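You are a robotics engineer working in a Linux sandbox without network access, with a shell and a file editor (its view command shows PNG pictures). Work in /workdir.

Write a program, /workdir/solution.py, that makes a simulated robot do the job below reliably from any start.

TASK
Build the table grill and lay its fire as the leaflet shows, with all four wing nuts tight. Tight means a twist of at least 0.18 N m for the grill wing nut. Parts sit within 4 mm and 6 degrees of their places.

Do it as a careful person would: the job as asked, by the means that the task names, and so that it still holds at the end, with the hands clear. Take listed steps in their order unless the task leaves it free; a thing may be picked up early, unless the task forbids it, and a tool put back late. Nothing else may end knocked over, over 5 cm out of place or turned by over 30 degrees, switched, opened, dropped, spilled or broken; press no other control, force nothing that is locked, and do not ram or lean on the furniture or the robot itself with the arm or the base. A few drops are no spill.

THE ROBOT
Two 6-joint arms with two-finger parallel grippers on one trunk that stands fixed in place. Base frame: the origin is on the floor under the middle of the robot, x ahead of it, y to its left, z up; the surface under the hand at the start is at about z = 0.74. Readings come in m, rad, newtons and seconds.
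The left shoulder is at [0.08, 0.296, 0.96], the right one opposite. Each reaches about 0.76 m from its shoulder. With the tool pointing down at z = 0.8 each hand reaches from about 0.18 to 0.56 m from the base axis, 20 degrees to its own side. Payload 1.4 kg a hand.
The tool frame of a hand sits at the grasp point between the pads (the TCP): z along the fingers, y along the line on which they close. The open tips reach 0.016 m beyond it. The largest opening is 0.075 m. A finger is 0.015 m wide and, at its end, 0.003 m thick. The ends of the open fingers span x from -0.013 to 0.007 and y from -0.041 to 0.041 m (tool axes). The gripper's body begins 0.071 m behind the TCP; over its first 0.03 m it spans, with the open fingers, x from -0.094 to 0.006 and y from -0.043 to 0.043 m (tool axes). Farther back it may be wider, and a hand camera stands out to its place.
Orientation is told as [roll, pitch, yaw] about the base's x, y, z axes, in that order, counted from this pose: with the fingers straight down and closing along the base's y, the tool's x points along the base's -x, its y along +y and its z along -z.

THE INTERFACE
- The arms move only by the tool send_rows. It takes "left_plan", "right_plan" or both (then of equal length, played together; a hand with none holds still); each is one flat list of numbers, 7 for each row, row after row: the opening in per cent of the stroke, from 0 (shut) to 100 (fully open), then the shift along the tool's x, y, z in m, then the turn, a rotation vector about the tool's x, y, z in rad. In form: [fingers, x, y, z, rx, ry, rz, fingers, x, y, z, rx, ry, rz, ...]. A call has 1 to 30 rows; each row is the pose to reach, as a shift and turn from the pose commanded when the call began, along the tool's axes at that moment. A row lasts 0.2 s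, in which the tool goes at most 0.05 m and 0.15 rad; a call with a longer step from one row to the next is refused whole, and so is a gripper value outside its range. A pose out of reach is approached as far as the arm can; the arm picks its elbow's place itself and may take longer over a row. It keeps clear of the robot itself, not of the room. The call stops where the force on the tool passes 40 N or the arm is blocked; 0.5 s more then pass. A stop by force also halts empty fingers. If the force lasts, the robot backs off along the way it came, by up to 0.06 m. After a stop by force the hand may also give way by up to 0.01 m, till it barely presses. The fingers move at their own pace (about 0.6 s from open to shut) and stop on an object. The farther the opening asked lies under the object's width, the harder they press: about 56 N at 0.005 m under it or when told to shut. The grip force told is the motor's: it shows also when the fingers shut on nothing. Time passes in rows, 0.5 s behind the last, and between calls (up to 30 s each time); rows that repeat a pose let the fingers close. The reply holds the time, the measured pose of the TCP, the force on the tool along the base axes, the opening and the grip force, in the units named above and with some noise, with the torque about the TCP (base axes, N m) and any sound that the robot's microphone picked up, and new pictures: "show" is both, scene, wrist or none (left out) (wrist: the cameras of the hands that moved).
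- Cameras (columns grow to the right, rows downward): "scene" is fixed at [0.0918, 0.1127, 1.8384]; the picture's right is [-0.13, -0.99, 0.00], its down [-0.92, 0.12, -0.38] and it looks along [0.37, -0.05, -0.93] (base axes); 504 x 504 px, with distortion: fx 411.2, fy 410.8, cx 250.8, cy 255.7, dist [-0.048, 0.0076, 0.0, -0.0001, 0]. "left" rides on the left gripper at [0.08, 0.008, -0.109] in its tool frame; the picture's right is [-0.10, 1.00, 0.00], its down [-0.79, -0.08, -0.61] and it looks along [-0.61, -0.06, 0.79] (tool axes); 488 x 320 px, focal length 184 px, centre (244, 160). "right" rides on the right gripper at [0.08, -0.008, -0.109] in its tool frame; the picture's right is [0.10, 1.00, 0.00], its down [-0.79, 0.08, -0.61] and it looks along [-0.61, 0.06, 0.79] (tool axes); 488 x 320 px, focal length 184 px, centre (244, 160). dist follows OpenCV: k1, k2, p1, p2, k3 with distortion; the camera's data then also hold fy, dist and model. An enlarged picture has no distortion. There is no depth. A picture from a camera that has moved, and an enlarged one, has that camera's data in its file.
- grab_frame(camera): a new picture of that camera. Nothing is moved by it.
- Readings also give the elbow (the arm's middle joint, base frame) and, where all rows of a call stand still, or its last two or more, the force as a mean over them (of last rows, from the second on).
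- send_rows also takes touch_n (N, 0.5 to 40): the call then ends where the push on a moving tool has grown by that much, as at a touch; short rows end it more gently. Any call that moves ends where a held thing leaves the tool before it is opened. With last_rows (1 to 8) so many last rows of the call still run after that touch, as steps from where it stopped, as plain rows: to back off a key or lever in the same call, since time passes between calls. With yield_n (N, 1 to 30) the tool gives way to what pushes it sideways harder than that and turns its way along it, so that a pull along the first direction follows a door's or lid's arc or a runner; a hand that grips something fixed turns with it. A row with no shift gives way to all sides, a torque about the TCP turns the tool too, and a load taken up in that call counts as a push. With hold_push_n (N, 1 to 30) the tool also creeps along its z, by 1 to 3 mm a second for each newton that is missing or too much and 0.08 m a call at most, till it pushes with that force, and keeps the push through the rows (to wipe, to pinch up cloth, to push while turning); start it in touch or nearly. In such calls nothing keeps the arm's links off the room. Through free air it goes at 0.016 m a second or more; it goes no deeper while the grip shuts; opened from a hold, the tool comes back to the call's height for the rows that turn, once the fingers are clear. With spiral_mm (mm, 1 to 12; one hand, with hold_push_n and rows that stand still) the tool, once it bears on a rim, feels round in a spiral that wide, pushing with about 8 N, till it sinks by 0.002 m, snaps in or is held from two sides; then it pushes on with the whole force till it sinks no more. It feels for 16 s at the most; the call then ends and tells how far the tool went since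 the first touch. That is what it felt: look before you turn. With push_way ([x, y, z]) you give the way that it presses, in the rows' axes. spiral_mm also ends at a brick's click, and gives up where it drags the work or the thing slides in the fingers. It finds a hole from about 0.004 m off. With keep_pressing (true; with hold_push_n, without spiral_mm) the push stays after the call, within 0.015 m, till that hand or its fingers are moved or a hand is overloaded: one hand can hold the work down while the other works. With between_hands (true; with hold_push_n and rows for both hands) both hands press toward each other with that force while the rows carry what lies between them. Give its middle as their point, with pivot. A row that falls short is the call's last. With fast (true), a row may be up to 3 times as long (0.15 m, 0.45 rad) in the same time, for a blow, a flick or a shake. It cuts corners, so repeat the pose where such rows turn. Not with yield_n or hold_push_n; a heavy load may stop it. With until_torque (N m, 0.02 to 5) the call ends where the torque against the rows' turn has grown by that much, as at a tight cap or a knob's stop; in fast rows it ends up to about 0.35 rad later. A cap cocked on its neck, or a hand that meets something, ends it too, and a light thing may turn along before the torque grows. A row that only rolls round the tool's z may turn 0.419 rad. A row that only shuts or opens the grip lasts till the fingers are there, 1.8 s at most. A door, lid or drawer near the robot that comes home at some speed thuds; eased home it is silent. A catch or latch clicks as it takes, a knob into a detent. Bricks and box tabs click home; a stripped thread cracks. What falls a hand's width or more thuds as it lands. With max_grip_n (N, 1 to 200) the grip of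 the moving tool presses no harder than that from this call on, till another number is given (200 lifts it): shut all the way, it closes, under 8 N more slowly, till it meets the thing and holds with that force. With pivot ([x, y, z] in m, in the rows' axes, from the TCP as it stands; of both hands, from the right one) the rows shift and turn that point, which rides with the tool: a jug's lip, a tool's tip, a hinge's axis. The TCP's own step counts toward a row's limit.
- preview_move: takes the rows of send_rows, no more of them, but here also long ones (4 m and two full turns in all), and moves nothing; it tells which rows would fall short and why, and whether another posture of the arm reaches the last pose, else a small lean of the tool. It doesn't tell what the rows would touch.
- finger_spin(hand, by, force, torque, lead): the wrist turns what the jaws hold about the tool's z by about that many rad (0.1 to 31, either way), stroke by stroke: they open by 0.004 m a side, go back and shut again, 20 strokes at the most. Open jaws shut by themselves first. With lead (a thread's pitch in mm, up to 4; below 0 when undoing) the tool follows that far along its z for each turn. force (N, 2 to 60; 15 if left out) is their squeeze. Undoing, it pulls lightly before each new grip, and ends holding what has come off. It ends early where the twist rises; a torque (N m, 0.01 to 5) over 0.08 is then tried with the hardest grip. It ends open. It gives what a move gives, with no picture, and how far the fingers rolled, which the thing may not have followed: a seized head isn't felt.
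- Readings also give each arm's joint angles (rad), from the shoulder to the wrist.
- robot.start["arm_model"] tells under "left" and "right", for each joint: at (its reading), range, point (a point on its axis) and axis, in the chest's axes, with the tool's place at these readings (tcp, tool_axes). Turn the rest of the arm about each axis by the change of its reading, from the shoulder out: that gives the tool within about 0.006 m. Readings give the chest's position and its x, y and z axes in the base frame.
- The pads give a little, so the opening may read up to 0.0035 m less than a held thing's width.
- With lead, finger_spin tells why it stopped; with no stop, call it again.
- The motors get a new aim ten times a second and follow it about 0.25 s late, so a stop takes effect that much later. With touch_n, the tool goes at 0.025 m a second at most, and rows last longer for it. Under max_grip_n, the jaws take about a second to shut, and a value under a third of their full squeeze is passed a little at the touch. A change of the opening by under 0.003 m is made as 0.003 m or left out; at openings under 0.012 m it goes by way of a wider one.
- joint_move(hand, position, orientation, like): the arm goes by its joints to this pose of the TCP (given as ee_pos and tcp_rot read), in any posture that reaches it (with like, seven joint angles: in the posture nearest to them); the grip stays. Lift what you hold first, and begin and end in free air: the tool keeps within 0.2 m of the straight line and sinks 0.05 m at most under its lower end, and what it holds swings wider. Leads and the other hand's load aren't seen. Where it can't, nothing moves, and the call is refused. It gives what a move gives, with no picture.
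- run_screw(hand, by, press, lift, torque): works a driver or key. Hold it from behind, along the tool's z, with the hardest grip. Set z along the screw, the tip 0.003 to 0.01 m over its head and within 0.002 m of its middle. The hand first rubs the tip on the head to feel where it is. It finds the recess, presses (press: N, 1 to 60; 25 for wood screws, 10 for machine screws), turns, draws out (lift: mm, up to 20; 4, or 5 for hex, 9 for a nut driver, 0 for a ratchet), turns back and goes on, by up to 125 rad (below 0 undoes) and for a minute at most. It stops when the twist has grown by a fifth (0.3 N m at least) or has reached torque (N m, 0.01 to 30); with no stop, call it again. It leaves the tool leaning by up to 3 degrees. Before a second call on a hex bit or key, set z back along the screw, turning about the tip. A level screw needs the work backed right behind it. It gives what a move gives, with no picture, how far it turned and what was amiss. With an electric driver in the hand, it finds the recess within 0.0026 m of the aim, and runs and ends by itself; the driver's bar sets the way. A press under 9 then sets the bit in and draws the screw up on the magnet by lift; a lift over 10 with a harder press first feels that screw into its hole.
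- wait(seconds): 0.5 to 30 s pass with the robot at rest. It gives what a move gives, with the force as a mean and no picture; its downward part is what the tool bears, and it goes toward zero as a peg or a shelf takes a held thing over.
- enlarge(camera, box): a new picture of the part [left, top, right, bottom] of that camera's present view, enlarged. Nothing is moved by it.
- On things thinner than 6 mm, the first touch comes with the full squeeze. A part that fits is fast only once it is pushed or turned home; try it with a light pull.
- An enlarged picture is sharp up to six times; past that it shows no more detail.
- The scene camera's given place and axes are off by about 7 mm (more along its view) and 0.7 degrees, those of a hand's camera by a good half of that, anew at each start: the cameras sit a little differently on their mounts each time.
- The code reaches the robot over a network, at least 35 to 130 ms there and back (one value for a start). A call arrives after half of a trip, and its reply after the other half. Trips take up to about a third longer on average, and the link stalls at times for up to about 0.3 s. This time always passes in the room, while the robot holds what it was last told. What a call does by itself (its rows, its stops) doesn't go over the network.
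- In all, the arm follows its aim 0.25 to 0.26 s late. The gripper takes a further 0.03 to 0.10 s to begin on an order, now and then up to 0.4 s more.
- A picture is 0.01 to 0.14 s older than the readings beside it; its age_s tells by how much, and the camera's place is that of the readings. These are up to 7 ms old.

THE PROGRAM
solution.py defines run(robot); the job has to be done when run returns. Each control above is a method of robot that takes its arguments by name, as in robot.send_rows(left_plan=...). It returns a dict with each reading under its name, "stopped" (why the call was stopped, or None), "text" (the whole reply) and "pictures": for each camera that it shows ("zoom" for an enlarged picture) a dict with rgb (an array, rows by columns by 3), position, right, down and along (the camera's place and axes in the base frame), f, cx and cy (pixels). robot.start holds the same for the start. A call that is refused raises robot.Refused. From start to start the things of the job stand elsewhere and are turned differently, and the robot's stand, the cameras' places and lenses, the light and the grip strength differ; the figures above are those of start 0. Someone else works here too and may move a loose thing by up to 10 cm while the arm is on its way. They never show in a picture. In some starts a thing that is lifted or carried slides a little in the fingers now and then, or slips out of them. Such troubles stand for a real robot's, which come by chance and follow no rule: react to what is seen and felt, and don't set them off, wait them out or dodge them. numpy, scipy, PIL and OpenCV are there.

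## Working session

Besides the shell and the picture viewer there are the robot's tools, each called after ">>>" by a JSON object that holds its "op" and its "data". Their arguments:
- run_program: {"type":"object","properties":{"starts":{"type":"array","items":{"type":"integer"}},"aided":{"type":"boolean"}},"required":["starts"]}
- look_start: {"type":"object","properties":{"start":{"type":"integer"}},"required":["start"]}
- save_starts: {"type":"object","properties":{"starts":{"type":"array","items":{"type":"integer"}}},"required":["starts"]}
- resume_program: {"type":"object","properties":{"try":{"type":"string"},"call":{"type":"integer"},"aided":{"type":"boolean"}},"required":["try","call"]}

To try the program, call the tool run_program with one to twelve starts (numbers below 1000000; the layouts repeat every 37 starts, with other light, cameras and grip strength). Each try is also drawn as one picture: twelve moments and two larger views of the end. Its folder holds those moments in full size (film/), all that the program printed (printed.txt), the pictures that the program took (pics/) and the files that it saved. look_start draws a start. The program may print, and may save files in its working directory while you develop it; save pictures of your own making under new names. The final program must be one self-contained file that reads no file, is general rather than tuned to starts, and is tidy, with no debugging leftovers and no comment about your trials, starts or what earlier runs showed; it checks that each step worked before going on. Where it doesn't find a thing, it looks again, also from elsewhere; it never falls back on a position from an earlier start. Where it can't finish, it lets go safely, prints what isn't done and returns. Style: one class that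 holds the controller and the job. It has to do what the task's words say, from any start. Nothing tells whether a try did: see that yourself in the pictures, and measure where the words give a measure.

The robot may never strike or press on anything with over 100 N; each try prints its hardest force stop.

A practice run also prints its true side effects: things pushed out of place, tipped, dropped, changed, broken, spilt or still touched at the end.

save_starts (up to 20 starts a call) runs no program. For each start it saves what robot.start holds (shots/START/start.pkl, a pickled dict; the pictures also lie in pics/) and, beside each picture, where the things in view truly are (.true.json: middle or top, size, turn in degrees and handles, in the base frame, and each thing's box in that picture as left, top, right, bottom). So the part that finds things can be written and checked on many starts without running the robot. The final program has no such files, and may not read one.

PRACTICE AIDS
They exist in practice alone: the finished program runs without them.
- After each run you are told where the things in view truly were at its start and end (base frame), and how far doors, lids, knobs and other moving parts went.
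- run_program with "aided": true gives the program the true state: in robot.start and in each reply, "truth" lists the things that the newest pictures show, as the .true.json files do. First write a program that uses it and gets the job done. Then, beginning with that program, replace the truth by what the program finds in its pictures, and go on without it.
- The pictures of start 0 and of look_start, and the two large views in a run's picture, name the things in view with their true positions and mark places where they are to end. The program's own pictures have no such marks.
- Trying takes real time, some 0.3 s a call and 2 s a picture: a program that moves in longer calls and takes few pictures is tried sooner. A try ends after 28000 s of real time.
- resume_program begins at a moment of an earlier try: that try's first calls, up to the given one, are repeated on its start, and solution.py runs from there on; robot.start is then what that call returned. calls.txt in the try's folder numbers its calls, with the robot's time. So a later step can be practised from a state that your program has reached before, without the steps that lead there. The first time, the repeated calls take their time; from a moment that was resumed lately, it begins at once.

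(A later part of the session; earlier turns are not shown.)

```bash
cd /workdir; cat src/6_find.py src/7_plan.py
```

```text
    # ------------------------------------------------------------ finding the things

    def all(self, name):
        return [thing for thing in self.things if thing.kind == name]

    def missing(self):
        """How many things of each kind are not known at present, the big ones first."""
        names = "plate, leaflet, bowl, rack, grate, pan, shield stand, leg stand, handle, log, nut, lighter".split(", ")
        names += [KINDS[stand].load[0] for stand in ("leg stand", "shield stand") if self.all(stand)]
        counts = {name: len(getattr(KINDS[name], "seats", [0])) - len(self.all(name)) for name in names}
        return {name: count for name, count in counts.items() if count > 0}

    def forget(self, thing):
        """Give up a thing that is not where it was thought to be; the search begins there."""
        stand = thing.parent in self.all(f"{thing.kind} stand") and thing.parent
        if stand and len(self.group(stand)) > len(self.all(thing.kind)):
            thing = stand
        if thing.parent is None:
            self.phantoms.append(thing)
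        self.clues.insert(0, self.where(thing)[:2, 3])
        self.things = [other for other in self.things if other is not thing and other.parent is not thing]
        for arm in self.arms:
            if arm.held is thing:
                arm.held, arm.bias = None, arm.empty_bias

    def distance(self, point):
        """How far a point is from the nearer arm's foot."""
        return min(norm(point[:2] - arm.foot[:2, 3]) for arm in self.arms)

    def adopt(self, view, name, place, rest):
        """Enter a thing that a view shows at this place, with its load if it is a stand."""
        upright = place @ inv(rest)
        thing = self.add_thing(name, None, flat(*upright[:2, 3], TABLE, yaw_of(upright)) @ rest, np.zeros(6))
        self.doubt(thing, spread_of((12, 12, 0.2), (2, 2, 60)), inv(rest))
        if KINDS[name].load:
            load, _, places = KINDS[name].load
            for spot in places:
                self.add_thing(load, thing, pose(np.array(spot) * MM), spread_of((0.6, 0.6, 0.2), (10, 10, 20)))
        self.measure(view, thing, least=0.2)
        self.sites.append(upright[:2, 3])
        if name == "plate":
            self.plate = thing

    def gather(self, view, names, least, area=WORK_AREA, fallen=False):
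        """Enter those missing things of these kinds that a view shows; with fallen, however they lie."""
        for name in [name for name in self.missing() if name in names]:
            eye, screens, found = self.where(view.camera), self.screens(view.camera), []
            for rest in rests_of(name) if fallen and name in ORDER else [np.eye(4)]:
                for merit, place in recognise(view, eye, name, screens, area, rest, 2 * self.missing().get(name, 0) + 4):
                    errors = sum(norm((old.place - place)[:2, 3]) < 0.025 for old in self.phantoms if old.kind == name)
                    found.append((merit - 0.12 * errors, place, rest))
            for merit, place, rest in sorted(found, key=lambda find: -find[0]):
                body = KINDS[name].body
                if merit > least and name in self.missing():
                    near = self.distance(place[:3, 3]) < 0.7 + body.high[:2].max()
                    free = clearance(body, apply(inv(place), self.cloud())) > -0.005
                    shown = exposure(view, name, inv(eye) @ place, self.screens(view.camera))
                    if near and free and merit * shown > least:
                        self.adopt(view, name, place, rest)

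    def survey(self, names, fallen=False):
        """Look for things with the scene camera."""
        self.park(*self.arms)
        lens = self.robot.start["pictures"]["scene"]
        corners = np.vstack([block(*WORK_AREA.T, (TABLE, TABLE + 0.05)), (0.85, 0, 1.0)])
        self.gather(self.picture_of(self.scene, corners, zoom=2.9 * 411 / lens["f"]), names, 0.55, fallen=fallen)

    def viewpoints(self, arm, target, distance):
        """Tool poses from which the hand's camera sees a point past the fingers, with their costs, the best first."""
        heading = np.arctan2(*(target - arm.foot[:3, 3])[1::-1])
        sighted = arm.mount[:3, 3] + distance * np.array([-0.29, 0, 0.957])
        tools = np.array([tool_pose(target, heading + yaw, tilt) @ pose(-sighted)
                          for yaw in np.arange(-1.75, 1.8, 0.25) for tilt in np.arange(-0.3, 0.8, 0.15)])
        room = leeway(self.posture(arm, tools))
        slant = np.arccos((((tools @ arm.mount)[:, 2, 3] - target[2]) / distance).clip(-1, 1))
        costs = slant ** 2 + 3 * (0.25 - room).clip(0)
        cloud = self.hazards(arm)
        load = arm.held and (arm.held.body, arm.held.place)
        return ((costs[i], tools[i]) for i in np.argsort(costs)[:120]
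                if room[i] > 0.05 and hand_clearance(tools[i], STROKE, cloud, load, 0.04) > 0.03)

    def visit(self, target, distance):
        """Bring the free hand's camera that is best placed for it over a point. Gives its arm, if one gets there."""
        choices = [(*found, arm) for arm in self.arms if not arm.held
                   for found in islice(self.viewpoints(arm, target, distance), 1)]
        if not choices:
            return None
        _, tool, arm = min(choices, key=lambda choice: choice[0])
        arm.opening = STROKE
        self.travel(arm, tool)
        return arm

    def scan(self, spot, names=(), least=0.6, fallen=False):
        """Check the things round a spot of the table with a hand's camera, and look for missing ones there."""
        arm = self.visit(np.r_[spot[:2], TABLE], 0.32)
        if not arm:
            return
        view = self.picture(arm.camera, ((0, 0), (488, 300)), 1.9)
        near = [thing for thing in self.things if thing.parent is None and thing.kind not in ("trunk", "leaflet")
                and norm(thing.place[:2, 3] - spot[:2]) < 0.2]
        for thing in near:
            fit = self.measure(view, thing, least=0.55, wide=True)
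            shown = exposure(view, thing.kind, fit.T, self.screens(view.camera, self.group(thing)))
            if fit.score < 0.42 and shown == 1 and thing is not self.plate:
                self.forget(thing)
                names = [*names, thing.kind]
        self.gather(view, set(names) & {"leaflet"}, least)
        self.gather(view, names, least, np.clip(spot[:2] + np.array([[-0.22], [0.22]]), *WORK_AREA), fallen)

    def search(self, names, fallen=False, sweeps=1):
        """Look for the missing things of these kinds: where they were, from above, then all over the table."""
        def done():
            return not set(names) & set(self.missing())

        clues = self.clues[:2]
        for spot in clues:
            if not done():
                self.scan(spot, names, 0.6, fallen)
        if clues and not done():
            self.survey(names, fallen)
        for least, shift in [(0.6, (0, 0)), (0.47, (0.05, 0.1))][:sweeps]:
            spots = [*clues, *SWEEP] + np.array(shift)
            for spot in spots[np.argsort(norm(spots - clues[0]))] if clues else spots:
                if not done():
                    self.scan(spot, names, least, fallen)
        self.clues = []

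    def find_plate(self):
        """Find the foot plate again, with all that stands on it, after it has been shifted."""
        place = self.where(self.plate)
        arm = self.visit(place[:3, 3], 0.32)
        view = self.picture_of(arm.camera if arm else self.scene, self.corners(self.plate), 0.12)
        screens = self.screens(view.camera, self.group(self.plate))
        area = place[:2, 3] + np.array([[-0.13], [0.13]])
        spots = [spot for _, spot in recognise(view, self.where(view.camera), "plate", screens, area)]
        for spot in [*spots, place]:
            yaw = yaw_of(place) + wrap(yaw_of(spot) - yaw_of(place), PI)
            self.put(self.plate, None, flat(*spot[:2, 3], TABLE, yaw), spread_of((5, 5, 0.2), (2, 2, 40)))
            if self.measure(view, self.plate, least=0.55).score > 0.55:
                return
        raise RuntimeError("the foot plate is not found again")

    def calibrate(self, arm):
        """Learn where the fingers are in the camera's view, then the arm's errors from views of the foot plate."""
        self.travel(arm, tool_pose((0.3, 0.33 * arm.side, 0.89), 0, -0.25))
        for opening in (STROKE, 0.025, 0.05):
            self.set_fingers(arm, opening)
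            view = self.picture(arm.camera, ((164, 105), (324, 210)), 3)
            view.faint = 0.14
            self.measure(view, arm.tool, list(zip(FINGER_TIPS, finger_places(arm.width))), 0.3)
        done = []
        for distance in (0.30, 0.25, 0.22):
            tools = [tool for _, tool in islice(self.viewpoints(arm, self.where(self.plate)[:3, 3], distance), 40)]
            if tools:
                done.append(max(tools, key=lambda tool: min([norm(rotvec(inv(tool) @ t)) for t in done], default=0)))
                self.travel(arm, done[-1])
                if self.look(arm.camera, self.plate, margin=0.05 / len(done)).score < SEEN:
                    self.find_plate()

    def best_of(self, view, thing, places, spread):
        """Measure a thing from that one of these places from which it fits a view best; if none does, it stays."""
        before, fits = (thing.place, self.cov.copy()), []
        self.doubt(thing, spread)
        for thing.place in places:
            fits.append(self.fit(view, thing, [(thing.body, np.eye(4))], self.screens(view.camera, [thing])))
        most = max(len(fit.points) for fit in fits)
        thing.place = places[np.argmax([fit.score * min(len(fit.points), 0.5 * most) for fit in fits])]
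        fit = self.measure(view, thing)
        if fit.score < SEEN:
            thing.place, self.cov = before
        return fit
    # ------------------------------------------------------------ planning

    def loose(self, name):
        return [part for part in self.all(name) if part.seat is None]

    def seats(self, name):
        """The free seats of a kind of part as poses on the foot plate, each in all the turns that will do."""
        base = self.all("bowl")[0].seat @ flat(0, 0, -0.026) if name == "shield" else np.eye(4)
        taken = [part.seat for part in self.all(name) if part.seat is not None]
        spots = [base @ pose(np.array(spot) * MM) for spot in KINDS[name].seats]
        spots = [spot for spot in spots if all(norm((spot - other)[:3, 3]) > 0.01 for other in taken)]
        if name == "bowl" and spots:  # its pockets go to the back unless the arms can hardly work there
            back, front = sorted(turns_of("plate", spots[0]), key=lambda spot: -(self.plate.place @ spot)[0, 1])
            spots = [back if self.shield_cost(back) < self.shield_cost(front) + 4 else front]
        return [turns_of(name, spot) for spot in spots]

    def guides(self, name, seat):
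        """The parts that decide where exactly a seat is."""
        if name in ("bowl", "handle", "nut"):
            reach = 0.2 if name == "bowl" else 0.06
            return [leg for leg in self.all("leg") if norm((leg.seat - seat)[:2, 3]) < reach]
        return self.all({"pan": "", "leg": "", "log": "grate", "lighter": "grate"}.get(name, "bowl"))

    def goal(self, name, seat):
        """A seat's pose in the room."""
        guides, shift = self.guides(name, seat), np.eye(4)
        if name in ("bowl", "handle", "nut"):
            due, found = [np.array([apply(getattr(leg, field), STUD_TIP) for leg in guides]) * (1, 1, 0)
                          for field in ("seat", "place")]
            arms = due - due.mean(0)
            yaw = np.cross(arms, found - found.mean(0))[:, 2].sum() / max((arms ** 2).sum(), 1e-9)
            shift = flat(*found.mean(0), yaw) @ pose(-due.mean(0))
        elif guides:
            shift = guides[0].place @ inv(guides[0].seat)
        return self.where(self.plate) @ shift @ seat

    def strain(self, arm, tools, lift):
        """What it costs to work at these tool poses; infinite if they, or the poses above, are out of reach."""
        room = np.minimum(leeway(self.posture(arm, tools)), leeway(self.posture(arm, raised(tools, lift))))
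        sight = PAD - arm.mount[:3, 3]
        tilt, slant = [np.arccos((-tools[..., 2, :3] @ way).clip(-1, 1)) for way in (UP, sight / norm(sight))]
        cost = (tilt / 0.6) ** 2 + 4 * (slant - 0.7).clip(0) ** 2 + 5 * (0.25 - room).clip(0)
        return np.where((room > 0.035) & (tilt < 1.15), cost, np.inf)

    @staticmethod
    def best_opening(tool, width, cloud, lift):
        """The most room that the open hand has on its way down to a pose, and the opening that gives it."""
        choices = []
        for opening in np.minimum(width + np.array([0.02, 0.013, 0.008]), STROKE):
            room = 0.006
            for height in np.linspace(0, lift, 4):
                if room > 0:
                    room = min(room, hand_clearance(raised(tool, height), opening, cloud, far=0.006))
            choices.append((room, opening))
            if room > 0.0055:
                break
        return max(choices)

    def plan(self, part, goals, lift, start=None, limit=np.inf, checks=150, known=None):
        """The cheapest way to take a part and bring it to one of these poses with one grip, if there is one."""
        takes, holds, widths, costs = grips_of(part.kind)
        start = self.where(part) if start is None else start
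        picks, places = start @ takes, np.array(goals)[:, None] @ holds
        totals = np.array([costs + self.distrust(arm, picks) + self.strain(arm, picks, HOVER)
                           + 1.5 * self.strain(arm, places, lift) for arm in self.arms])
        others, best, known = self.cloud(part), None, {} if known is None else known
        checks += len(known)

        def room(tool, width, at, height):
            key = tuple(np.r_[tool.ravel(), width].round(4))
            if key not in known:
                near = others[norm(others - tool[:3, 3]) < 0.26]
                known[key] = self.best_opening(tool, width, np.vstack([near, apply(at, part.body.cloud)]), height)
            return known[key]

        for index in np.argsort(totals, axis=None):
            side, goal, grip = np.unravel_index(index, totals.shape)
            cost = totals[side, goal, grip]
            if cost >= limit or len(known) > checks:
                break
            first, opening = room(picks[grip], widths[grip], start, HOVER)
            if first > 0.001:
                second, release = room(places[goal, grip], widths[grip], goals[goal], lift)
                cost += 300 * ((0.005 - np.array([first, second])).clip(0)).sum()
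                if second > 0.001 and cost < limit:
                    limit, best = cost, Bag(arm=self.arms[side], part=part, goal=goal, take=takes[grip], cost=cost,
                                            hold=holds[grip], width=widths[grip], opening=opening, release=release)
        return best

    def distrust(self, arm, tools):
        """The cost of these tool poses for being like the ones that have led to trouble."""
        return sum(np.exp(-((tools - tool) ** 2 * (5, 5, 5, 1000)).sum((-1, -2)))
                   for other, tool in self.tried if other is arm)

    def shield_cost(self, seat):
        """What it costs to bring the wind shield to the pockets of a bowl on this seat."""
        goal = self.goal("bowl", seat) @ pose(np.subtract(KINDS["shield"].seats[0], KINDS["bowl"].seats[0]) * MM)
        plans = [self.plan(part, turns_of("shield", goal), 0.04) for part in self.all("shield")]
        return sum(plan.cost if plan else 99 for plan in plans)

    def plan_step(self, name):
        """The plan for the hardest of a kind's free seats, with the part that suits it best."""
        plans = []
        for seats in self.seats(name):
            goals, best = [self.goal(name, seat) for seat in seats], None
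            for part in self.loose(name):
                best = self.plan(part, goals, KINDS[name].lead * MM + 0.02, limit=best.cost if best else np.inf) or best
            if best:
                best.seat = seats[best.goal]
                plans.append(best)
        return max(plans, key=lambda plan: plan.cost, default=None)

    def free_spots(self, part):
        """Upright poses for a part with room round them, the handiest first. The grate may lie across the bowl."""
        if part.kind == "grate":
            yield from (self.where(self.all("bowl")[0]) @ flat(x, 0, 0.045, PI / 2) for x in (0, 0.025, -0.025))
        table = ConvexHull(self.sites).equations
        points = np.mgrid[0.24:0.56:0.02, -0.4:0.5:0.02].reshape(2, -1).T
        points = points[(points @ table[:, :2].T + table[:, 2]).max(1) < -0.3 * part.body.high[0]]
        cloud, used = self.cloud(part), []
        for point in points[np.argsort(norm((points - (0.34, 0)) * (1.5, 1)))]:
            if all(norm(point - other) > 0.05 for other in used):
                near = cloud[norm(cloud[:, :2] - point) < 0.18] * (1, 1, 0) + (0, 0, TABLE + 0.002)
                for yaw in np.arange(0, KINDS[part.kind].period - 0.01, PI / 6):
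                    spot = flat(*point, TABLE, yaw)
                    if (abs(apply(inv(spot), near))[:, :2] - part.body.high[:2]).max(1).min(initial=1) > 0.02:
                        used.append(point)
                        yield spot

    def plan_relay(self, name, direct):
        """The plan to set a part down from where it goes home much better than by the direct plan, if there is one."""
        seats = turns_of(name, direct.seat) if direct else sum(self.seats(name), [])
        goals = [self.goal(name, seat) for seat in seats]
        best, limit = None, direct.cost - 1.5 if direct else np.inf
        for part in self.loose(name) if limit > 0.5 and name != "shield" else ():
            known = {}
            alone = self.plan(part, [self.where(part)], 0, known=known) or self.where(part)[2, 2] < 0.9
            for spot in islice(self.free_spots(part), 72 if alone else 0):
                spots = turns_of(name, spot)
                first = len(known) < 700 and self.plan(part, spots, 0.025, None, limit / 0.3, 30, known)
                rest = first and limit - 0.3 * first.cost
                second = first and self.plan(part, goals, KINDS[name].lead * MM + 0.02, spot, rest, 30, known)
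                if second:
                    best, limit, first.spot = first, second.cost + 0.3 * first.cost - 0.3, spots[first.goal]
        return best

    def shifts(self, part):
        """Shifts that bring a part nearer to an arm, away from the trunk or clear of the rest, the best first."""
        start, choices = self.where(part), []
        others = self.cloud(part, *self.all("trunk")) * (1, 1, 0) + (0, 0, TABLE + 0.003)
        fixed = self.cloud(*(thing for thing in self.things if thing.kind in ORDER and not thing.parent))

        def awkward(place):
            room = max(clearance(part.body, apply(inv(place), others)), 0)
            return max(self.distance(place[:3, 3]) - 0.44, 0) + 3 * max(0.232 - place[0, 3], 0) - room, room

        before, first_room = awkward(start)
        for way in ring(1.0):
            toll = 0
            for length in np.arange(0.01, 0.16, 0.01):
                shift = np.r_[way * length, 0]
                if clearance(part.body, apply(inv(pose(shift) @ start), fixed)) < 0.003:
                    break
                after, room = awkward(pose(shift) @ start)
                toll = toll if room >= min(first_room, 0.002) else 0.2
                if after < before - 0.012:
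                    choices.append((after + toll + 0.1 * length, shift))
        return [shift for _, shift in sorted(choices, key=lambda choice: choice[0])]

    def plan_drag(self, part):
        """The arm, the tool's pose on a part (in its frame) and the shift with which to draw it to a handier place."""
        start, others, own = self.where(part), self.cloud(part), self.cloud()
        points = apply(start, np.reshape(KINDS[part.kind].presses, (-1, 3)) * MM)
        if start[2, 2] < 0.99:
            points = [np.r_[self.corners(part).mean(0)[:2], apply(start, part.body.cloud)[:, 2].max()]]
        choices = []
        for arm, point in product(self.arms, points):
            ways = np.arctan2(*(point - arm.foot[:3, 3])[1::-1]), PI
            for way, lean, roll in product(ways, (0, 0.2, 0.4, 0.6, 0.8, 0.9, 1.0), np.arange(4) * PI / 2):
                tool = pressing(point, way, lean, roll)
                room = leeway(self.posture(arm, np.array([raised(tool, 0.025), raised(tool, -PRESS)]))).min()
                if room > 0.04:
                    cost = lean ** 2 + 3 * max(0.25 - room, 0) + 5 * norm((point - start[:3, 3])[:2])
                    choices.append((cost + self.distrust(arm, tool), arm, tool))
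        choices = [(arm, tool) for _, arm, tool in sorted(choices, key=lambda choice: choice[0])[:150]
                   if hand_clearance(raised(tool, 0.004), 0, own) > 0.002]
        for shift, (arm, tool) in product(self.shifts(part)[:40], choices[:12]):
            tools = [pose(shift * share) @ tool for share in np.linspace(0, 1, 5)]
            if leeway(self.posture(arm, np.array(tools))).min() > 0.04:
                if all(hand_clearance(raised(tool, 0.002), 0, others) > 0.002 for tool in tools):
                    return Bag(arm=arm, part=part, take=inv(start) @ tool, shift=shift, opening=0)
        return None
```

```bash
cd /workdir; cat src/8_work.py
```

```text
    # ------------------------------------------------------------ taking and setting

    def approach(self, plan, heights=(0.022, 0.0)):
        """Bring the fingers to a part by these heights, looking at it on the way."""
        arm, part = plan.arm, plan.part
        planned = self.where(part)
        arm.opening = plan.opening
        self.tried.append((arm, planned @ plan.take))
        self.travel(arm, raised(planned @ plan.take, heights[0] + HOVER / 2))
        for height in (*heights, None):
            stand = part.parent if part.parent is not self.plate else None
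            view = self.picture_of(arm.camera, self.corners(part, stand or part), 0.01 + (height or 0))
            if part.parent:
                self.measure(view, part.parent, least=0.45, wide=True)
            if self.measure(view, part, wide=True).score < SEEN:
                self.forget(part)
                raise RuntimeError(f"the {part.kind} is not where it was")
            if norm(self.corners(part) - apply(planned, part.body.box)).max() > 0.016 and height:
                raise RuntimeError(f"the {part.kind} lies elsewhere than planned")
            if height is not None:
                self.move(arm, raised(self.where(part) @ plan.take, height))
        self.settle(arm, raised(self.where(part) @ plan.take, heights[-1]), JAWS, 0.0014, tries=4)

    def grasp(self, plan, squeeze):
        arm, part = plan.arm, plan.part
        actual = inv(self.where(arm.tool)) @ self.where(part)
        self.set_fingers(arm, 0, max_grip_n=squeeze)
        wedge = 0.03 * norm(rotvec(inv(plan.take) @ plan.hold))
        if not max(plan.width - 0.0045, 0.0008) < arm.width < plan.width + wedge + 0.003:
            self.set_fingers(arm, plan.opening)
            self.unsettle(part, arm.camera)
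            raise RuntimeError(f"the fingers missed the {part.kind}")
        # The pads centre the part and square it up; along them it stays where it was.
        slide = unstep(pose(-PAD) @ actual @ plan.hold @ pose(PAD)) * (1, 0, 1, 0, 1, 0)
        place = pose(PAD) @ step(slide) @ pose(-PAD) @ inv(plan.hold)
        self.put(part, arm.tool, place, spread_of((1.2, 0.6, 1), (40, 60, 25)), inv(place) @ pose(PAD))
        arm.held, arm.empty_bias, arm.release = part, arm.bias, plan.release

    def take(self, plan):
        """Grip a part and lift it. One that is taken aslant from a stand is held lightly till it is out."""
        arm, part, squeeze = plan.arm, plan.part, KINDS[plan.part.kind].squeeze
        lightly = part.parent is not None and not np.allclose(plan.take, plan.hold)
        self.approach(plan)
        self.grasp(plan, 12 if lightly else squeeze)
        part.seat = None
        self.move(arm, raised(self.where(arm.tool), HOVER), speed=0.35, learn=0.8)
        if lightly:
            self.set_fingers(arm, 0, max_grip_n=squeeze)
        self.see_held(self.picture_of(arm.camera, self.corners(part)), part)

    def see_held(self, view, part):
        """Measure a part in the fingers, in which it may have swung round. Gives the score."""
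        score = self.measure(view, part, wide=True).score
        if score < 0.45:
            places = [pose(PAD, (0, swing, 0)) @ pose(-PAD) @ part.place for swing in np.arange(-5, 6) * 0.25]
            score = self.best_of(view, part, places, spread_of(2, 60)).score
        return score

    def drag(self, plan):
        """Draw a part over the table with the shut fingers pressing on its top."""
        arm, part = plan.arm, plan.part
        self.approach(plan, (0.006,))
        start = self.where(arm.tool)
        low = raised(self.where(part) @ plan.take, -PRESS)
        path = np.r_[self.straight(arm, low), self.straight(arm, pose(plan.shift * 1.1) @ low, low)]
        self.drive(arm, path[leeway(path) > 0], 0.15, learn=0)
        part.place = flat(*(self.where(arm.tool) - start)[:2, 3], 0) @ part.place
        self.doubt(part, spread_of((6, 6, 0), (0, 0, 120)), pose(turn=part.place[:3, :3].T))
        self.withdraw(arm, 0.03)
        if self.look(arm.camera, part, 0.03).score < SEEN:
            self.forget(part)
        self.scan(part.place[:3, 3], [part.kind])

    def withdraw(self, arm, height=0.04):
        self.move(arm, self.lifted(arm, self.where(arm.tool), self.where(arm.tool)[2, 3] + height), speed=0.35)

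    def steer(self, arm, seat, shift):
        """The tool's pose at which the held part has this shift from its seat."""
        return pose(shift) @ self.goal(arm.held.kind, seat) @ inv(arm.held.place)

    def sight(self, arm, seat):
        """Measure the held part and what it is to meet in one view. Tells whether the grill was seen."""
        part = arm.held
        view = self.picture_of(arm.camera, self.corners(part, self.plate))
        score = self.see_held(view, part)
        seen = self.measure(view, self.plate, least=0.45, wide=True).score > 0.45
        for guide in self.guides(part.kind, seat):
            self.measure(view, guide)
        if part.kind == "shield":  # which its own hand's camera sees only on edge
            view = self.picture_of(self.scene, self.corners(part, *self.all("bowl")), zoom=4.5)
            scores = [self.measure(view, thing, least=0.45).score for thing in (self.plate, *self.all("bowl"), part)]
            score = max(score, scores[-1])
        if score < 0.4:
            raise RuntimeError(f"the {part.kind} is not seen in the fingers")
        return seen

    def offset(self, arm, seat):
        """The held part's step from its seat, in the axes of the room."""
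        goal, actual = self.goal(arm.held.kind, seat), self.where(arm.held)
        return np.r_[(actual - goal)[:3, 3], rotvec(actual @ inv(goal))]

    def hover(self, plan, shift):
        """Line the held part up at this shift from its seat."""
        arm, part = plan.arm, plan.part
        foot = apply(part.place, part.body.box[part.body.box[:, 2] < 0.001])
        self.move(arm, self.steer(arm, plan.seat, shift), speed=0.3)
        for _ in range(2):
            self.sight(arm, plan.seat)
            if self.settle(arm, self.steer(arm, plan.seat, shift), foot, KINDS[part.kind].play * MM, 0.3, 3):
                break

    def lower(self, plan, shift, speed=0.1):
        """Lower the held part toward this shift from its seat. Gives the step from the seat that is then seen."""
        self.move(plan.arm, self.steer(plan.arm, plan.seat, shift), speed, learn=0)
        self.sight(plan.arm, plan.seat)
        return self.offset(plan.arm, plan.seat)

    def enter(self, plan):
        """Bring the held part into what guides it; each try that lands on the rim teaches the next its aim."""
        this = KINDS[plan.part.kind]
        lead = touch = this.lead * MM
        aside = np.zeros(2)
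        for attempt in range(10):
            self.hover(plan, (*aside, touch + 0.004 + 0.02 * this.body.high[0]))
            offset = self.lower(plan, (*aside, touch - this.push * MM))
            highest = offset[2] + abs(offset[3:5]) @ this.body.high[1::-1]
            if highest < lead - 0.0022:
                return offset
            touch = np.clip(offset[2], lead, lead + 0.004)
            dither = 0.0002 * min(attempt, 4) * np.array([np.cos(2.4 * attempt), np.sin(2.4 * attempt)])
            aside = np.clip(aside - 0.6 * (offset[:2] - dither), -0.003, 0.003)
        raise RuntimeError(f"the {plan.part.kind} does not go in")

    def set_in(self, plan):
        """Carry the held part to its seat and set it down there."""
        arm, name = plan.arm, plan.part.kind
        self.travel(arm, self.steer(arm, plan.seat, UP * (KINDS[name].lead * MM + 0.02)))
        if not self.sight(arm, plan.seat):
            self.find_plate()
            raise RuntimeError("the grill is not where it was")
        offset, rest = self.enter(plan), THREAD if name == "nut" else 0
        if offset[2] > rest + 0.02:
            offset = self.lower(plan, UP * (rest + 0.008), 0.2)
        for depth, over in ((0.002, 0.0015), (0.007, 0.0015), (0.014, 0.002), (0.025, 0.003)):
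            if offset[2] > rest + over and norm(offset[:2]) < 0.0035:
                offset = self.lower(plan, UP * (rest - depth), 0.12)
        if abs(offset[2] - rest) > 0.003 or norm(offset[:2]) > 0.0035:
            raise RuntimeError(f"the {name} does not go home")

    def let_go(self, arm, parent):
        """End any push and open the fingers; the part is then thought to stay on this parent where it is."""
        part = arm.held
        self.put(part, parent, inv(self.where(parent)) @ self.where(part), spread_of(1.2, (15, 15, 30)))
        arm.held, arm.bias = None, arm.empty_bias
        self.drive(arm, [arm.joints.q], learn=0)
        self.set_fingers(arm, arm.release)

    def set_down(self, arm, spot):
        """Put the held part down at this pose."""
        part = arm.held
        self.travel(arm, raised(spot @ inv(part.place), 0.025))
        self.look(arm.camera, part)
        self.move(arm, raised(spot @ inv(part.place), -0.005), speed=0.15, learn=0)
        self.let_go(arm, None)
        place = flat(*part.place[:2, 3], spot[2, 3], yaw_of(part.place))
        self.put(part, None, place, spread_of((3, 3, 0.2), (2, 2, 50)))
        self.withdraw(arm)

    def put_aside(self, arm):
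        """Set the held part down on the free spot that its grip reaches best."""
        spots = [turn for spot in islice(self.free_spots(arm.held), 100) for turn in turns_of(arm.held.kind, spot)]
        tools, cloud = np.reshape(spots, (-1, 4, 4)) @ inv(arm.held.place), self.cloud(arm.held)
        costs = self.strain(arm, tools, 0.025)
        for i in np.argsort(costs):
            if costs[i] < np.inf and hand_clearance(tools[i], arm.release, cloud) > 0.001:
                return self.set_down(arm, spots[i])
        raise RuntimeError(f"there is no room to set the {arm.held.kind} down")

    def leave(self, plan):
        """Let go of a part on its seat, and see that it sits there."""
        arm, part = plan.arm, plan.part
        self.let_go(arm, self.plate)
        part.seat, part.turned, part.tight = plan.seat, 0.0, False
        part.place = flat(*part.place[:2, 3], plan.seat[2, 3] + THREAD * (part.kind == "nut"), yaw_of(part.place))
        self.withdraw(arm)
        if not self.sitting(arm, [part]):
            self.inspect([part])

    def sitting(self, arm, parts):
        """Those of these parts that a hand's camera clearly sees on their seats."""
        view = self.picture_of(arm.camera, self.corners(*parts, self.plate))
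        self.measure(view, self.plate, least=0.45, wide=True)
        for part in parts:
            part.score = self.measure(view, part, wide=True).score
        return [part for part in parts if part.score > 0.62 and not self.astray(part)]

    def astray(self, part):
        """Whether a part is farther from its seat than it may be, with a margin for the error of seeing."""
        off = inv(self.goal(part.kind, part.seat)) @ self.where(part)
        centre, turn = part.body.box.mean(0), rotvec(off) * (1, 1, part.kind not in ("nut", "lighter"))
        shift = apply(off, centre) - centre
        if part.kind == "nut":
            shift[2] = max(shift[2] - THREAD, 0)
        return norm(shift) > 0.0032 or norm(turn) > 0.085

    def inspect(self, parts):
        """Look at seated parts from above; one that is off its seat, or gone, counts as loose again."""
        for distance in (0.22, 0.27):
            arm = parts and self.visit(self.corners(*parts).mean(0), distance)
            if arm:
                good = self.sitting(arm, parts)
                parts = [part for part in parts if part not in good]
        for part in parts:
            if part.score < 0.45:
                self.forget(part)
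            elif self.astray(part):
                part.seat = None
            else:
                continue
            raise RuntimeError(f"the {part.kind} does not sit in its place")

    # ------------------------------------------------------------ the wing nuts

    def widest_stroke(self, nut):
        """The arm, the tilt and the first and last yaw with which a hand can turn a nut farthest."""
        centre, cloud, choices = apply(self.where(nut), NUT_GRIP), self.cloud(nut), []
        cloud = cloud[cloud[:, 2] > centre[2] - 0.008]
        for arm in self.arms:
            yaws = np.arctan2(*(centre - arm.foot[:3, 3])[1::-1]) + np.arange(2.4, -2.4, -0.1)
            for tilt in np.arange(0, 0.7, 0.11):
                tools = np.array([tool_pose(centre, yaw, tilt) @ pose(-PAD) for yaw in yaws])
                free = [room > 0.04 and hand_clearance(tool, 0.046, cloud) > 0.004
                        for room, tool in zip(leeway(self.posture(arm, tools)), tools)]
                for first, last in np.flatnonzero(np.diff([False, *free, False])).reshape(-1, 2):
                    span = yaws[first] - yaws[last - 1]
                    spare = max(span - 3.5, 0) / 2
                    choices.append((min(span, 3.5) - tilt, arm, tilt, yaws[first] - spare, yaws[last - 1] + spare))
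        if not choices:
            raise RuntimeError("a wing nut cannot be reached")
        return max(choices, key=lambda choice: choice[0])[1:]

    def twist(self, arm, nut, tilt, first, last, lift=0.0, speed=1.0, **options):
        """Turn the tool about a nut's stud from one yaw to another."""
        centre = apply(self.where(nut), NUT_GRIP) + UP * lift
        tools = [tool_pose(centre, yaw, tilt) @ pose(-PAD) for yaw in np.linspace(first, last, 25)[1:]]
        return self.drive(arm, self.posture(arm, np.array(tools)), speed, learn=0, **options)

    def hand_yaw(self, arm, near):
        T = self.where(arm.tool)
        return near + wrap(np.arctan2(-T[0, 1], T[1, 1]) - near)

    def find_wings(self, arm, nut):
        """See how a nut stands on its stud."""
        view = self.picture_of(arm.camera, self.corners(nut), 0.045)
        self.measure(view, self.plate, least=0.45)
        self.put(nut, self.plate, flat(*nut.place[:3, 3], yaw_of(nut.place)), spread_of(0.8, (10, 10, 80)))
        if self.measure(view, nut).score < 0.6:
            places = [nut.place @ flat(0, 0, 0, turn) for turn in np.arange(8) * PI / 8]
            if self.best_of(view, nut, places, spread_of(1.5, (0, 0, 120))).score < SEEN:
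                self.withdraw(arm, 0.025)
                self.inspect([nut])
                raise RuntimeError("a wing nut was lost from sight")

    def stroke(self, arm, nut, tilt, first, last):
        """Turn the gripped nut on. Tells whether it has come tight."""
        quick = nut.turned + first - last < TURNS - 2
        stopped = self.twist(arm, nut, tilt, first, last, -0.001, 2.8 if quick else 0.8, fast=quick, until_torque=0.22)
        for _ in range(8 if stopped else 0):
            yaw = self.hand_yaw(arm, (first + last) / 2)
            if yaw < last + 0.05:
                break
            self.twist(arm, nut, tilt, yaw, yaw - 0.12, speed=0.4)
            if self.reply[f"{arm.name}_ft_torque"][2] > TIGHT:
                return True
        return False

    def tighten(self, nut):
        """Turn a nut down its thread, stroke by stroke, till it bears the twist."""
        arm, tilt, top, bottom = self.widest_stroke(nut)
        yaw = None
        for _ in range(70):
            # The pads take the hub or the wings' tips, whichever lets the stroke begin sooner.
            wings = yaw_of(self.where(nut))
            quarters = np.floor((top + 0.2 - wings) / (PI / 2))
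            first = min(wings + quarters * PI / 2, top)
            last = max(bottom, first - PI if top - first < 0.5 else top - 0.15 - PI)
            arm.opening = 0.048
            if yaw is None:
                self.travel(arm, raised(tool_pose(apply(self.where(nut), NUT_GRIP), first, tilt) @ pose(-PAD), 0.022))
            else:
                self.twist(arm, nut, tilt, yaw, first, 0.003, 2.8, fast=True)
            self.find_wings(arm, nut)
            grip = tool_pose(apply(self.where(nut), NUT_GRIP), first, tilt) @ pose(-PAD)
            self.move(arm, grip, speed=0.4)
            self.settle(arm, grip, JAWS, 0.0022, tries=2)
            self.set_fingers(arm, 0, max_grip_n=200)
            first = self.hand_yaw(arm, first)
            tight = self.stroke(arm, nut, tilt, first, last)
            yaw = self.hand_yaw(arm, (first + last) / 2)
            nut.turned += first - yaw
            nut.place = nut.place @ flat(0, 0, (yaw - first) / (2 * PI) * MM, yaw - first)
            arm.opening = 0.048
            self.drive(arm, [arm.joints.q], learn=0)
            if tight:
                self.withdraw(arm, 0.025)
                self.find_wings(arm, nut)
                if nut.place[2, 3] < nut.seat[2, 3] + 0.002:
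                    nut.tight = True
                    return
                yaw = None
        raise RuntimeError("a wing nut does not come tight")

    # ------------------------------------------------------------ the job

    def prepare(self):
        """Find the things and learn the errors of the arms and the cameras."""
        self.survey(list(self.missing()))
        self.search(["plate"], sweeps=2)
        if not self.plate:
            raise RuntimeError("the foot plate is not found")
        for arm in self.arms:
            self.calibrate(arm)
        for stand in self.all("leg stand") + self.all("shield stand"):
            self.scan(stand.place[:2, 3], list(self.missing()))
        self.search(list(self.missing()))

    def find_pockets(self, bowl):
        """See from near by on which side the bowl has its pockets."""
        arm = self.visit(self.where(bowl)[:3, 3], 0.25) or self.visit(self.where(bowl)[:3, 3], 0.32)
        view = self.picture_of(arm.camera if arm else self.scene, self.corners(bowl), 0.03)
        self.measure(view, bowl, wide=True)
        if self.best_of(view, bowl, [bowl.place, bowl.place @ flat(0, 0, 0, PI)], np.zeros(6)).score < SEEN:
            self.forget(bowl)
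            raise RuntimeError("the bowl is not where it was")

    def give_up_on(self, name):
        """Forget the loose parts of a kind, to find them anew."""
        for part in self.loose(name):
            self.forget(part)
        raise RuntimeError(f"no grip brings the {name} to its place")

    def mount(self, plan):
        """Take a part and put it in its place, trying anew from above if it does not go in."""
        self.take(plan)
        for left in range(6 if plan.part.kind == "shield" else 2)[::-1]:
            try:
                self.set_in(plan)
                break
            except RuntimeError:
                if not (left and plan.arm.held):
                    raise
                self.withdraw(plan.arm, KINDS[plan.part.kind].lead * MM + 0.01)
        self.leave(plan)

    def shift_on(self, name):
        """Bring a loose part to its place or, where no grip does that well, to one from where it goes better."""
        if name == "bowl":
            self.find_pockets(self.loose(name)[0])
        plan = self.plan_step(name)
        relay = self.plan_relay(name, plan)
        hard = [] if relay and relay.cost < 8 or plan and plan.cost < 8 else self.loose(name)
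        drag = next(filter(None, (self.plan_drag(part) for part in hard if part.parent is None)), None)
        if drag:
            self.drag(drag)
        elif relay:
            self.take(relay)
            self.set_down(relay.arm, relay.spot)
        elif plan:
            self.mount(plan)
        else:
            self.give_up_on(name)

    def advance(self, name):
        """Do the next piece of work in the step for a kind of part. Tells whether the step is done."""
        seated = [part for part in self.all(name) if part.seat is not None]
        slack = [part for part in seated if name == "nut" and not part.tight]
        if slack:
            self.tighten(slack[0])
        elif len(seated) == len(KINDS[name].seats):
            self.inspect(self.all("log") + seated if name == "lighter" else [])
            return True
        elif not self.loose(name):
            self.search([other for other in self.missing() if other.startswith(name)], True, 2)
            if not self.loose(name):
                raise RuntimeError(f"the {name} is not found")
        else:
            self.shift_on(name)
            self.tried = []
        return False

    def recover(self):
        """After a trouble: free the hands, lift them clear, and look for what has gone astray."""
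        for arm in self.arms:
            if arm.held:
                self.withdraw(arm, 0.02)
                self.put_aside(arm)
            elif not arm.parked:
                self.set_fingers(arm, max(arm.opening, arm.width + 0.01))
                self.withdraw(arm, 0.03)
        self.search(list(self.missing()), True, sweeps=0)

    def build(self):
        """Work through the leaflet. Gives the steps that are not done."""
        left, troubles, troubled, ready = ORDER, 0, False, False
        for _ in range(150):
            try:
                if troubled:
                    self.recover()
                troubled = False
                if not ready:
                    self.prepare()
                    ready = True
                # A step whose part has left its seat again is taken up anew.
                undone = [name for name in ORDER if name in left or self.loose(name) or name in self.missing()]
                if self.advance(undone[0]):
                    left, troubles = undone[1:], 0
            except (RuntimeError, ValueError, self.robot.Refused) as trouble:
                print(f"Trouble: {trouble}")
                troubles, troubled = troubles + 1, True
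            if not left or troubles > 12:
                break
        return left

    def finish(self):
        """Set down what a hand may still hold, and take both hands clear."""
        for arm, action in product(self.arms, (self.put_aside, self.park)):
            try:
                if arm.held or action == self.park:
                    action(arm)
            except (RuntimeError, ValueError, self.robot.Refused) as trouble:
                print(f"Trouble: {trouble}")


def run(robot):
    builder = GrillBuilder(robot)
    left = builder.build()
    builder.finish()
    print(f"Not done: {', '.join(left)}." if left else "The grill is built and its fire is laid.")
```

```bash
cd /workdir; cat src/dev_base.py src/dev_show.py src/dev_x8.py; cat lg.sh; cat ed.py; ls runs | tail -12; ls runs/039_start0
```

```text
# ---- dev only
import pickle, time, signal, os, sys, traceback, json
np.set_printoptions(precision=1, suppress=True, linewidth=200)
class Tap:
    def __init__(s, robot): s.r=robot; s.start=robot.start; s.Refused=robot.Refused; s.n=0; s.t=0; s.f=open('calls.log','w'); s.last=robot.start; s.true={}
    def __getattr__(s, name):
        def f(**k):
            r=getattr(s.r,name)(**k); s.n+=1; s.t=r.get('time',s.t)
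            tr=r.get('truth')
            if tr:
                tr=tr['things'] if isinstance(tr,dict) else tr
                for n in {t['name'] for t in tr}: s.true[n]=[t for t in tr if t['name']==n]
            if name!='enlarge':
                s.last=r
                extra={a:(len(b)//7 if a.endswith('plan') else b) for a,b in k.items() if a not in('position','orientation')}
                keep=[l for l in r['text'].split('\n') if not l.startswith(('left_','right_','chest','time'))]
                h='left' if 'left_plan' in k or k.get('hand')=='left' else 'right'
                print(s.n,s.t,name,extra,r['stopped'],r[h+'_contact_force'],r[h+'_ft_torque'],r[h+'_grip_width'],r[h+'_grip_force'],keep,file=s.f,flush=True)
            return r
        return f
def overlay(view,fits,path):
    im=(255*(np.clip(view.rgb,0,255)/255.)**.7).astype(np.uint8)[...,::-1].copy()
    for f in fits:
        for p,w in zip(project(view,apply(f.T,f.points)),f.fits):
            cv2.circle(im,tuple((p*16).round().astype(int).tolist()),8,(0,255,0) if w>.3 else (255,0,255),-1,cv2.LINE_AA,4)
    cv2.imwrite(path,im,[cv2.IMWRITE_JPEG_QUALITY,88])
class Dev(GrillBuilder):
    def __init__(s, robot, resume=None):
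        tap=Tap(robot); s.t0=time.time(); s.logf=open('log.txt','w'); os.makedirs('o',exist_ok=True); os.makedirs('ck',exist_ok=True)
        if resume:
            st,n,start=pickle.load(open(resume,'rb')); s.__dict__.update(st); tap.n=n; tap.start=start; s.robot=tap
            for t in s.things: t.body=KINDS[t.kind].body
            for a in s.arms: a.__dict__.setdefault('friction',FRICTION)
            [s.__dict__.setdefault(k,[]) for k in('clues','tried','phantoms')]; s.prepared=1
            if not s.__dict__.get('sites'): s.sites=[s.where(t)[:2,3] for t in s.things if t.kind!='trunk']
            for f in s.frames:
                if hasattr(f,'kind'): f.body=KINDS[f.kind].body
            s.reply=robot.start
        else: super().__init__(tap)
    def log(s,*a): print('%d %.0fs'%(s.robot.n,s.robot.t),*a,file=s.logf,flush=True)
    def checkpoint(s,tag):
        st={k:v for k,v in s.__dict__.items() if k not in('robot','logf','t0','reply') and not callable(v)}
        fs=[f for f in s.frames if hasattr(f,'kind')]
        for t in fs: t.body=None
        pickle.dump((st,s.robot.n,s.robot.start),open(f'ck/{s.robot.n}.pkl','wb'))
        for t in fs: t.body=KINDS[t.kind].body
        s.log('== CHECKPOINT',tag,'real %.0f cpu %.0f'%(time.time()-s.t0,time.process_time()))
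    def picture(s,*a,**k):
        v=super().picture(*a,**k); v.n=s.robot.n; v.shown=[]; return v
    def measure(s,view,frame,*a,**k):
        f=super().measure(view,frame,*a,**k); view.shown.append(f); overlay(view,view.shown,'o/%04d.jpg'%view.n)
        s.log('   see',frame.name,'%.2f'%f.score,len(f.points),f.step*1000,'m%.1f'%norm(f.moved)); return f
    def send(s,arm,aims,**k):
        r=super().send(arm,aims,**k)
        if r and 'torque' not in r: s.log('   STOP',r)
        return r
    def terr(s,part):
        def one(p):
            key={'plate':'foot plate','leg':'grill leg','nut':'wing nut','lighter':'firelighter'}.get(p.kind,p.kind)
            c=[t for n,l in s.robot.true.items() if n.endswith(key) for t in l]
            if not c: return None
            T=s.where(p); e=apply(T,(p.body.low+p.body.high)/2*(0,0,1)); t=min(c,key=lambda t:norm(np.array(t['centre'])-e))
            return np.r_[(e-t['centre'])*1000,np.degrees(wrap(yaw_of(T)-np.radians(t['yaw']),KINDS[p.kind].period))],t['tilt']
        ref=[b for b in s.all('bowl') if b.seat is not None and b is not part]
        a,b=one(part),one(ref[0] if ref else s.plate)
        return '' if a is None or b is None else 'E'+str(a[0]-b[0])+'t%d'%a[1]
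    def take(s,plan):
        show(s,plan); super().take(plan); s.log('  held',unstep(pose(-PAD)@plan.part.place@plan.hold@pose(PAD))*1000,'w%.1f'%(plan.arm.width*1000))
    def lower(s,plan,shift,*a):
        o=super().lower(plan,shift,*a); s.log('  lower',np.array(shift)*1000,'->',o*1000,'F%.0f'%s.reply[plan.arm.name+'_contact_force'][2],s.terr(plan.part)); return o
    def nudge(s,arm,tool,points,upward):
        m=lambda:(apply(s.where(arm.tool),points)-apply(tool,points)).mean(0)*1000
        a=m(); q=arm.joints.q; r=super().nudge(arm,tool,points,upward); s.log('   see nudge',a,'->',m(),(arm.joints.q-q)*1000); return r
    def leave(s,plan):
        super().leave(plan); s.log('RESULT',unstep(inv(plan.seat)@plan.part.place)*1000,s.terr(plan.part))
    def find_wings(s,arm,nut):
        super().find_wings(arm,nut); s.log('   see wings',(nut.place-nut.seat)[:3,3]*1000,'yaw %.0f'%np.degrees(wrap(yaw_of(s.where(nut)),PI)))
    def stroke(s,arm,nut,tilt,first,last):
        w=arm.width; m=(apply(s.where(arm.tool),PAD)-apply(s.where(nut),NUT_GRIP))*1000; r=super().stroke(arm,nut,tilt,first,last)
        s.log('  stroke %s tilt %.1f %.2f>%.2f at %.2f sum %.1f w %.0f T %.2f h %.1f'%(arm.name[0],tilt,first,last,s.hand_yaw(arm,last),nut.turned,w*1000,s.reply[arm.name+'_ft_torque'][2],(nut.place-nut.seat)[2,3]*1000),m,r); return r
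    def set_down(s,arm,spot): s.log('RELAY to',spot[:2,3]*1000,'%.0f'%np.degrees(yaw_of(spot))); return super().set_down(arm,spot)
    def adopt(s,view,name,place,rest):
        if s.plate: s.log('ADOPT',name,place[:3,3]*1000,'up %.1f'%rest[2,2])
        return super().adopt(view,name,place,rest)
    def advance(s,name):
        try: r=super().advance(name)
        except Exception as e:
            s.log('TROUBLE',name,repr(e)[:200],[f.name for f in traceback.extract_tb(e.__traceback__)][2:])
            s.nt=getattr(s,'nt',0)+1
            if s.nt>getattr(s,'most',7): raise TimeoutError('too many troubles')
            raise
        s.checkpoint(('DONE ' if r else 'piece ')+name); return r
    def recover(s):
        try: super().recover()
        except Exception as e:
            s.log('TROUBLE in recover',repr(e)[:200],[f.name for f in traceback.extract_tb(e.__traceback__)][2:]); raise
        s.checkpoint('recovered')
    def prepare(s):
        if getattr(s,'prepared',0): return
        super().prepare(); s.prepared=1; s.checkpoint('prepared %s'%s.missing())
    def set_in(s,plan):
        try: super().set_in(plan)
        except Exception as e: s.log('  set_in failed',repr(e)[:200]); raise
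    def forget(s,t): s.log('FORGET',t.name,s.where(t)[:3,3]*1000); super().forget(t)
    def scan(s,spot,*a,**k): s.log('  scan',np.array(spot[:2])*1000); super().scan(spot,*a,**k)
    def sitting(s,arm,parts):
        r=super().sitting(arm,parts); s.log('  sitting',[(p.kind,round(p.score,2),p in r) for p in parts]); return r
    def drag(s,plan):
        a=s.where(plan.part); T=a@plan.take
        s.log('DRAG',plan.part.name,plan.arm.name,a[:2,3]*1000,'by',plan.shift*1000,'z',T[:3,2]*100,'x',T[:3,0]*100); super().drag(plan)
        s.log('  dragged',[(s.where(p)-a)[:2,3]*1000 for p in s.loose(plan.part.kind)],'%.0f'%np.degrees(wrap(yaw_of(plan.part.place)-yaw_of(a))))
def dev_run(robot, body, limit, resume=None):
    def boom(*a): raise TimeoutError('watchdog')
    signal.signal(signal.SIGALRM,boom); signal.alarm(limit); cv2.setNumThreads(1)
    d=Dev(robot,resume)
    try: body(d)
    except Exception: d.log(traceback.format_exc()); print(traceback.format_exc()[-120:])
    d.checkpoint('end')
def show(d,plan):
    T=d.where(plan.part)@plan.take; U=(d.goal(plan.part.kind,plan.seat) if hasattr(plan,'seat') else plan.spot)@plan.hold
    d.log('PLAN',plan.part.name,plan.arm.name,'cost %.1f'%plan.cost,'seat',plan.seat[:2,3]*1000 if hasattr(plan,'seat') else 'table','pad',apply(plan.hold,PAD)*1000,'tilt %.0f'%np.degrees(np.arcsin(-T[2,0])),'yaws %.0f %.0f'%(np.degrees(yaw_of(T@DOWN)),np.degrees(yaw_of(U@DOWN))),'%.0f %.0f'%(plan.opening*1000,plan.release*1000),'lean %.2f'%rotvec(inv(plan.hold)@plan.take)[0],'from',d.where(plan.part)[:2,3]*1000)
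def off(d,plan,tag): d.log('  ',tag,d.offset(plan.arm,plan.seat)*1000,'F',d.robot.last[plan.arm.name+'_contact_force'])
def body(d):
    d.nt=0; d.log('LEFT',d.build()); d.finish()
def run(robot): dev_run(robot,body,5400)
#!/bin/bash
# lg.sh run [pattern] : compact log
grep -v "   see " runs/$1/log.txt | sed 's/  */ /g; s/\[ /[/g' | cut -c1-${W:-150}
def sub(f,a,b,n=1):
    s=open('/workdir/src/'+f).read(); assert s.count(a)>=1,(f,a); open('/workdir/src/'+f,'w').write(s.replace(a,b,n))
def cut(f,a,b,new):
    s=open('/workdir/src/'+f).read(); i=s.index(a); j=s.index(b,i) if b else len(s); open('/workdir/src/'+f,'w').write(s[:i]+new+s[j:])
037_start4
037_start5
038_start24
038_start39
038_start46
038_start49
038_start50
038_start60
039_start0
039_start2
039_start7
039_start8
calls.log
calls.txt
ck
film
film.png
log.txt
o
pics
printed.txt
solution.py
```

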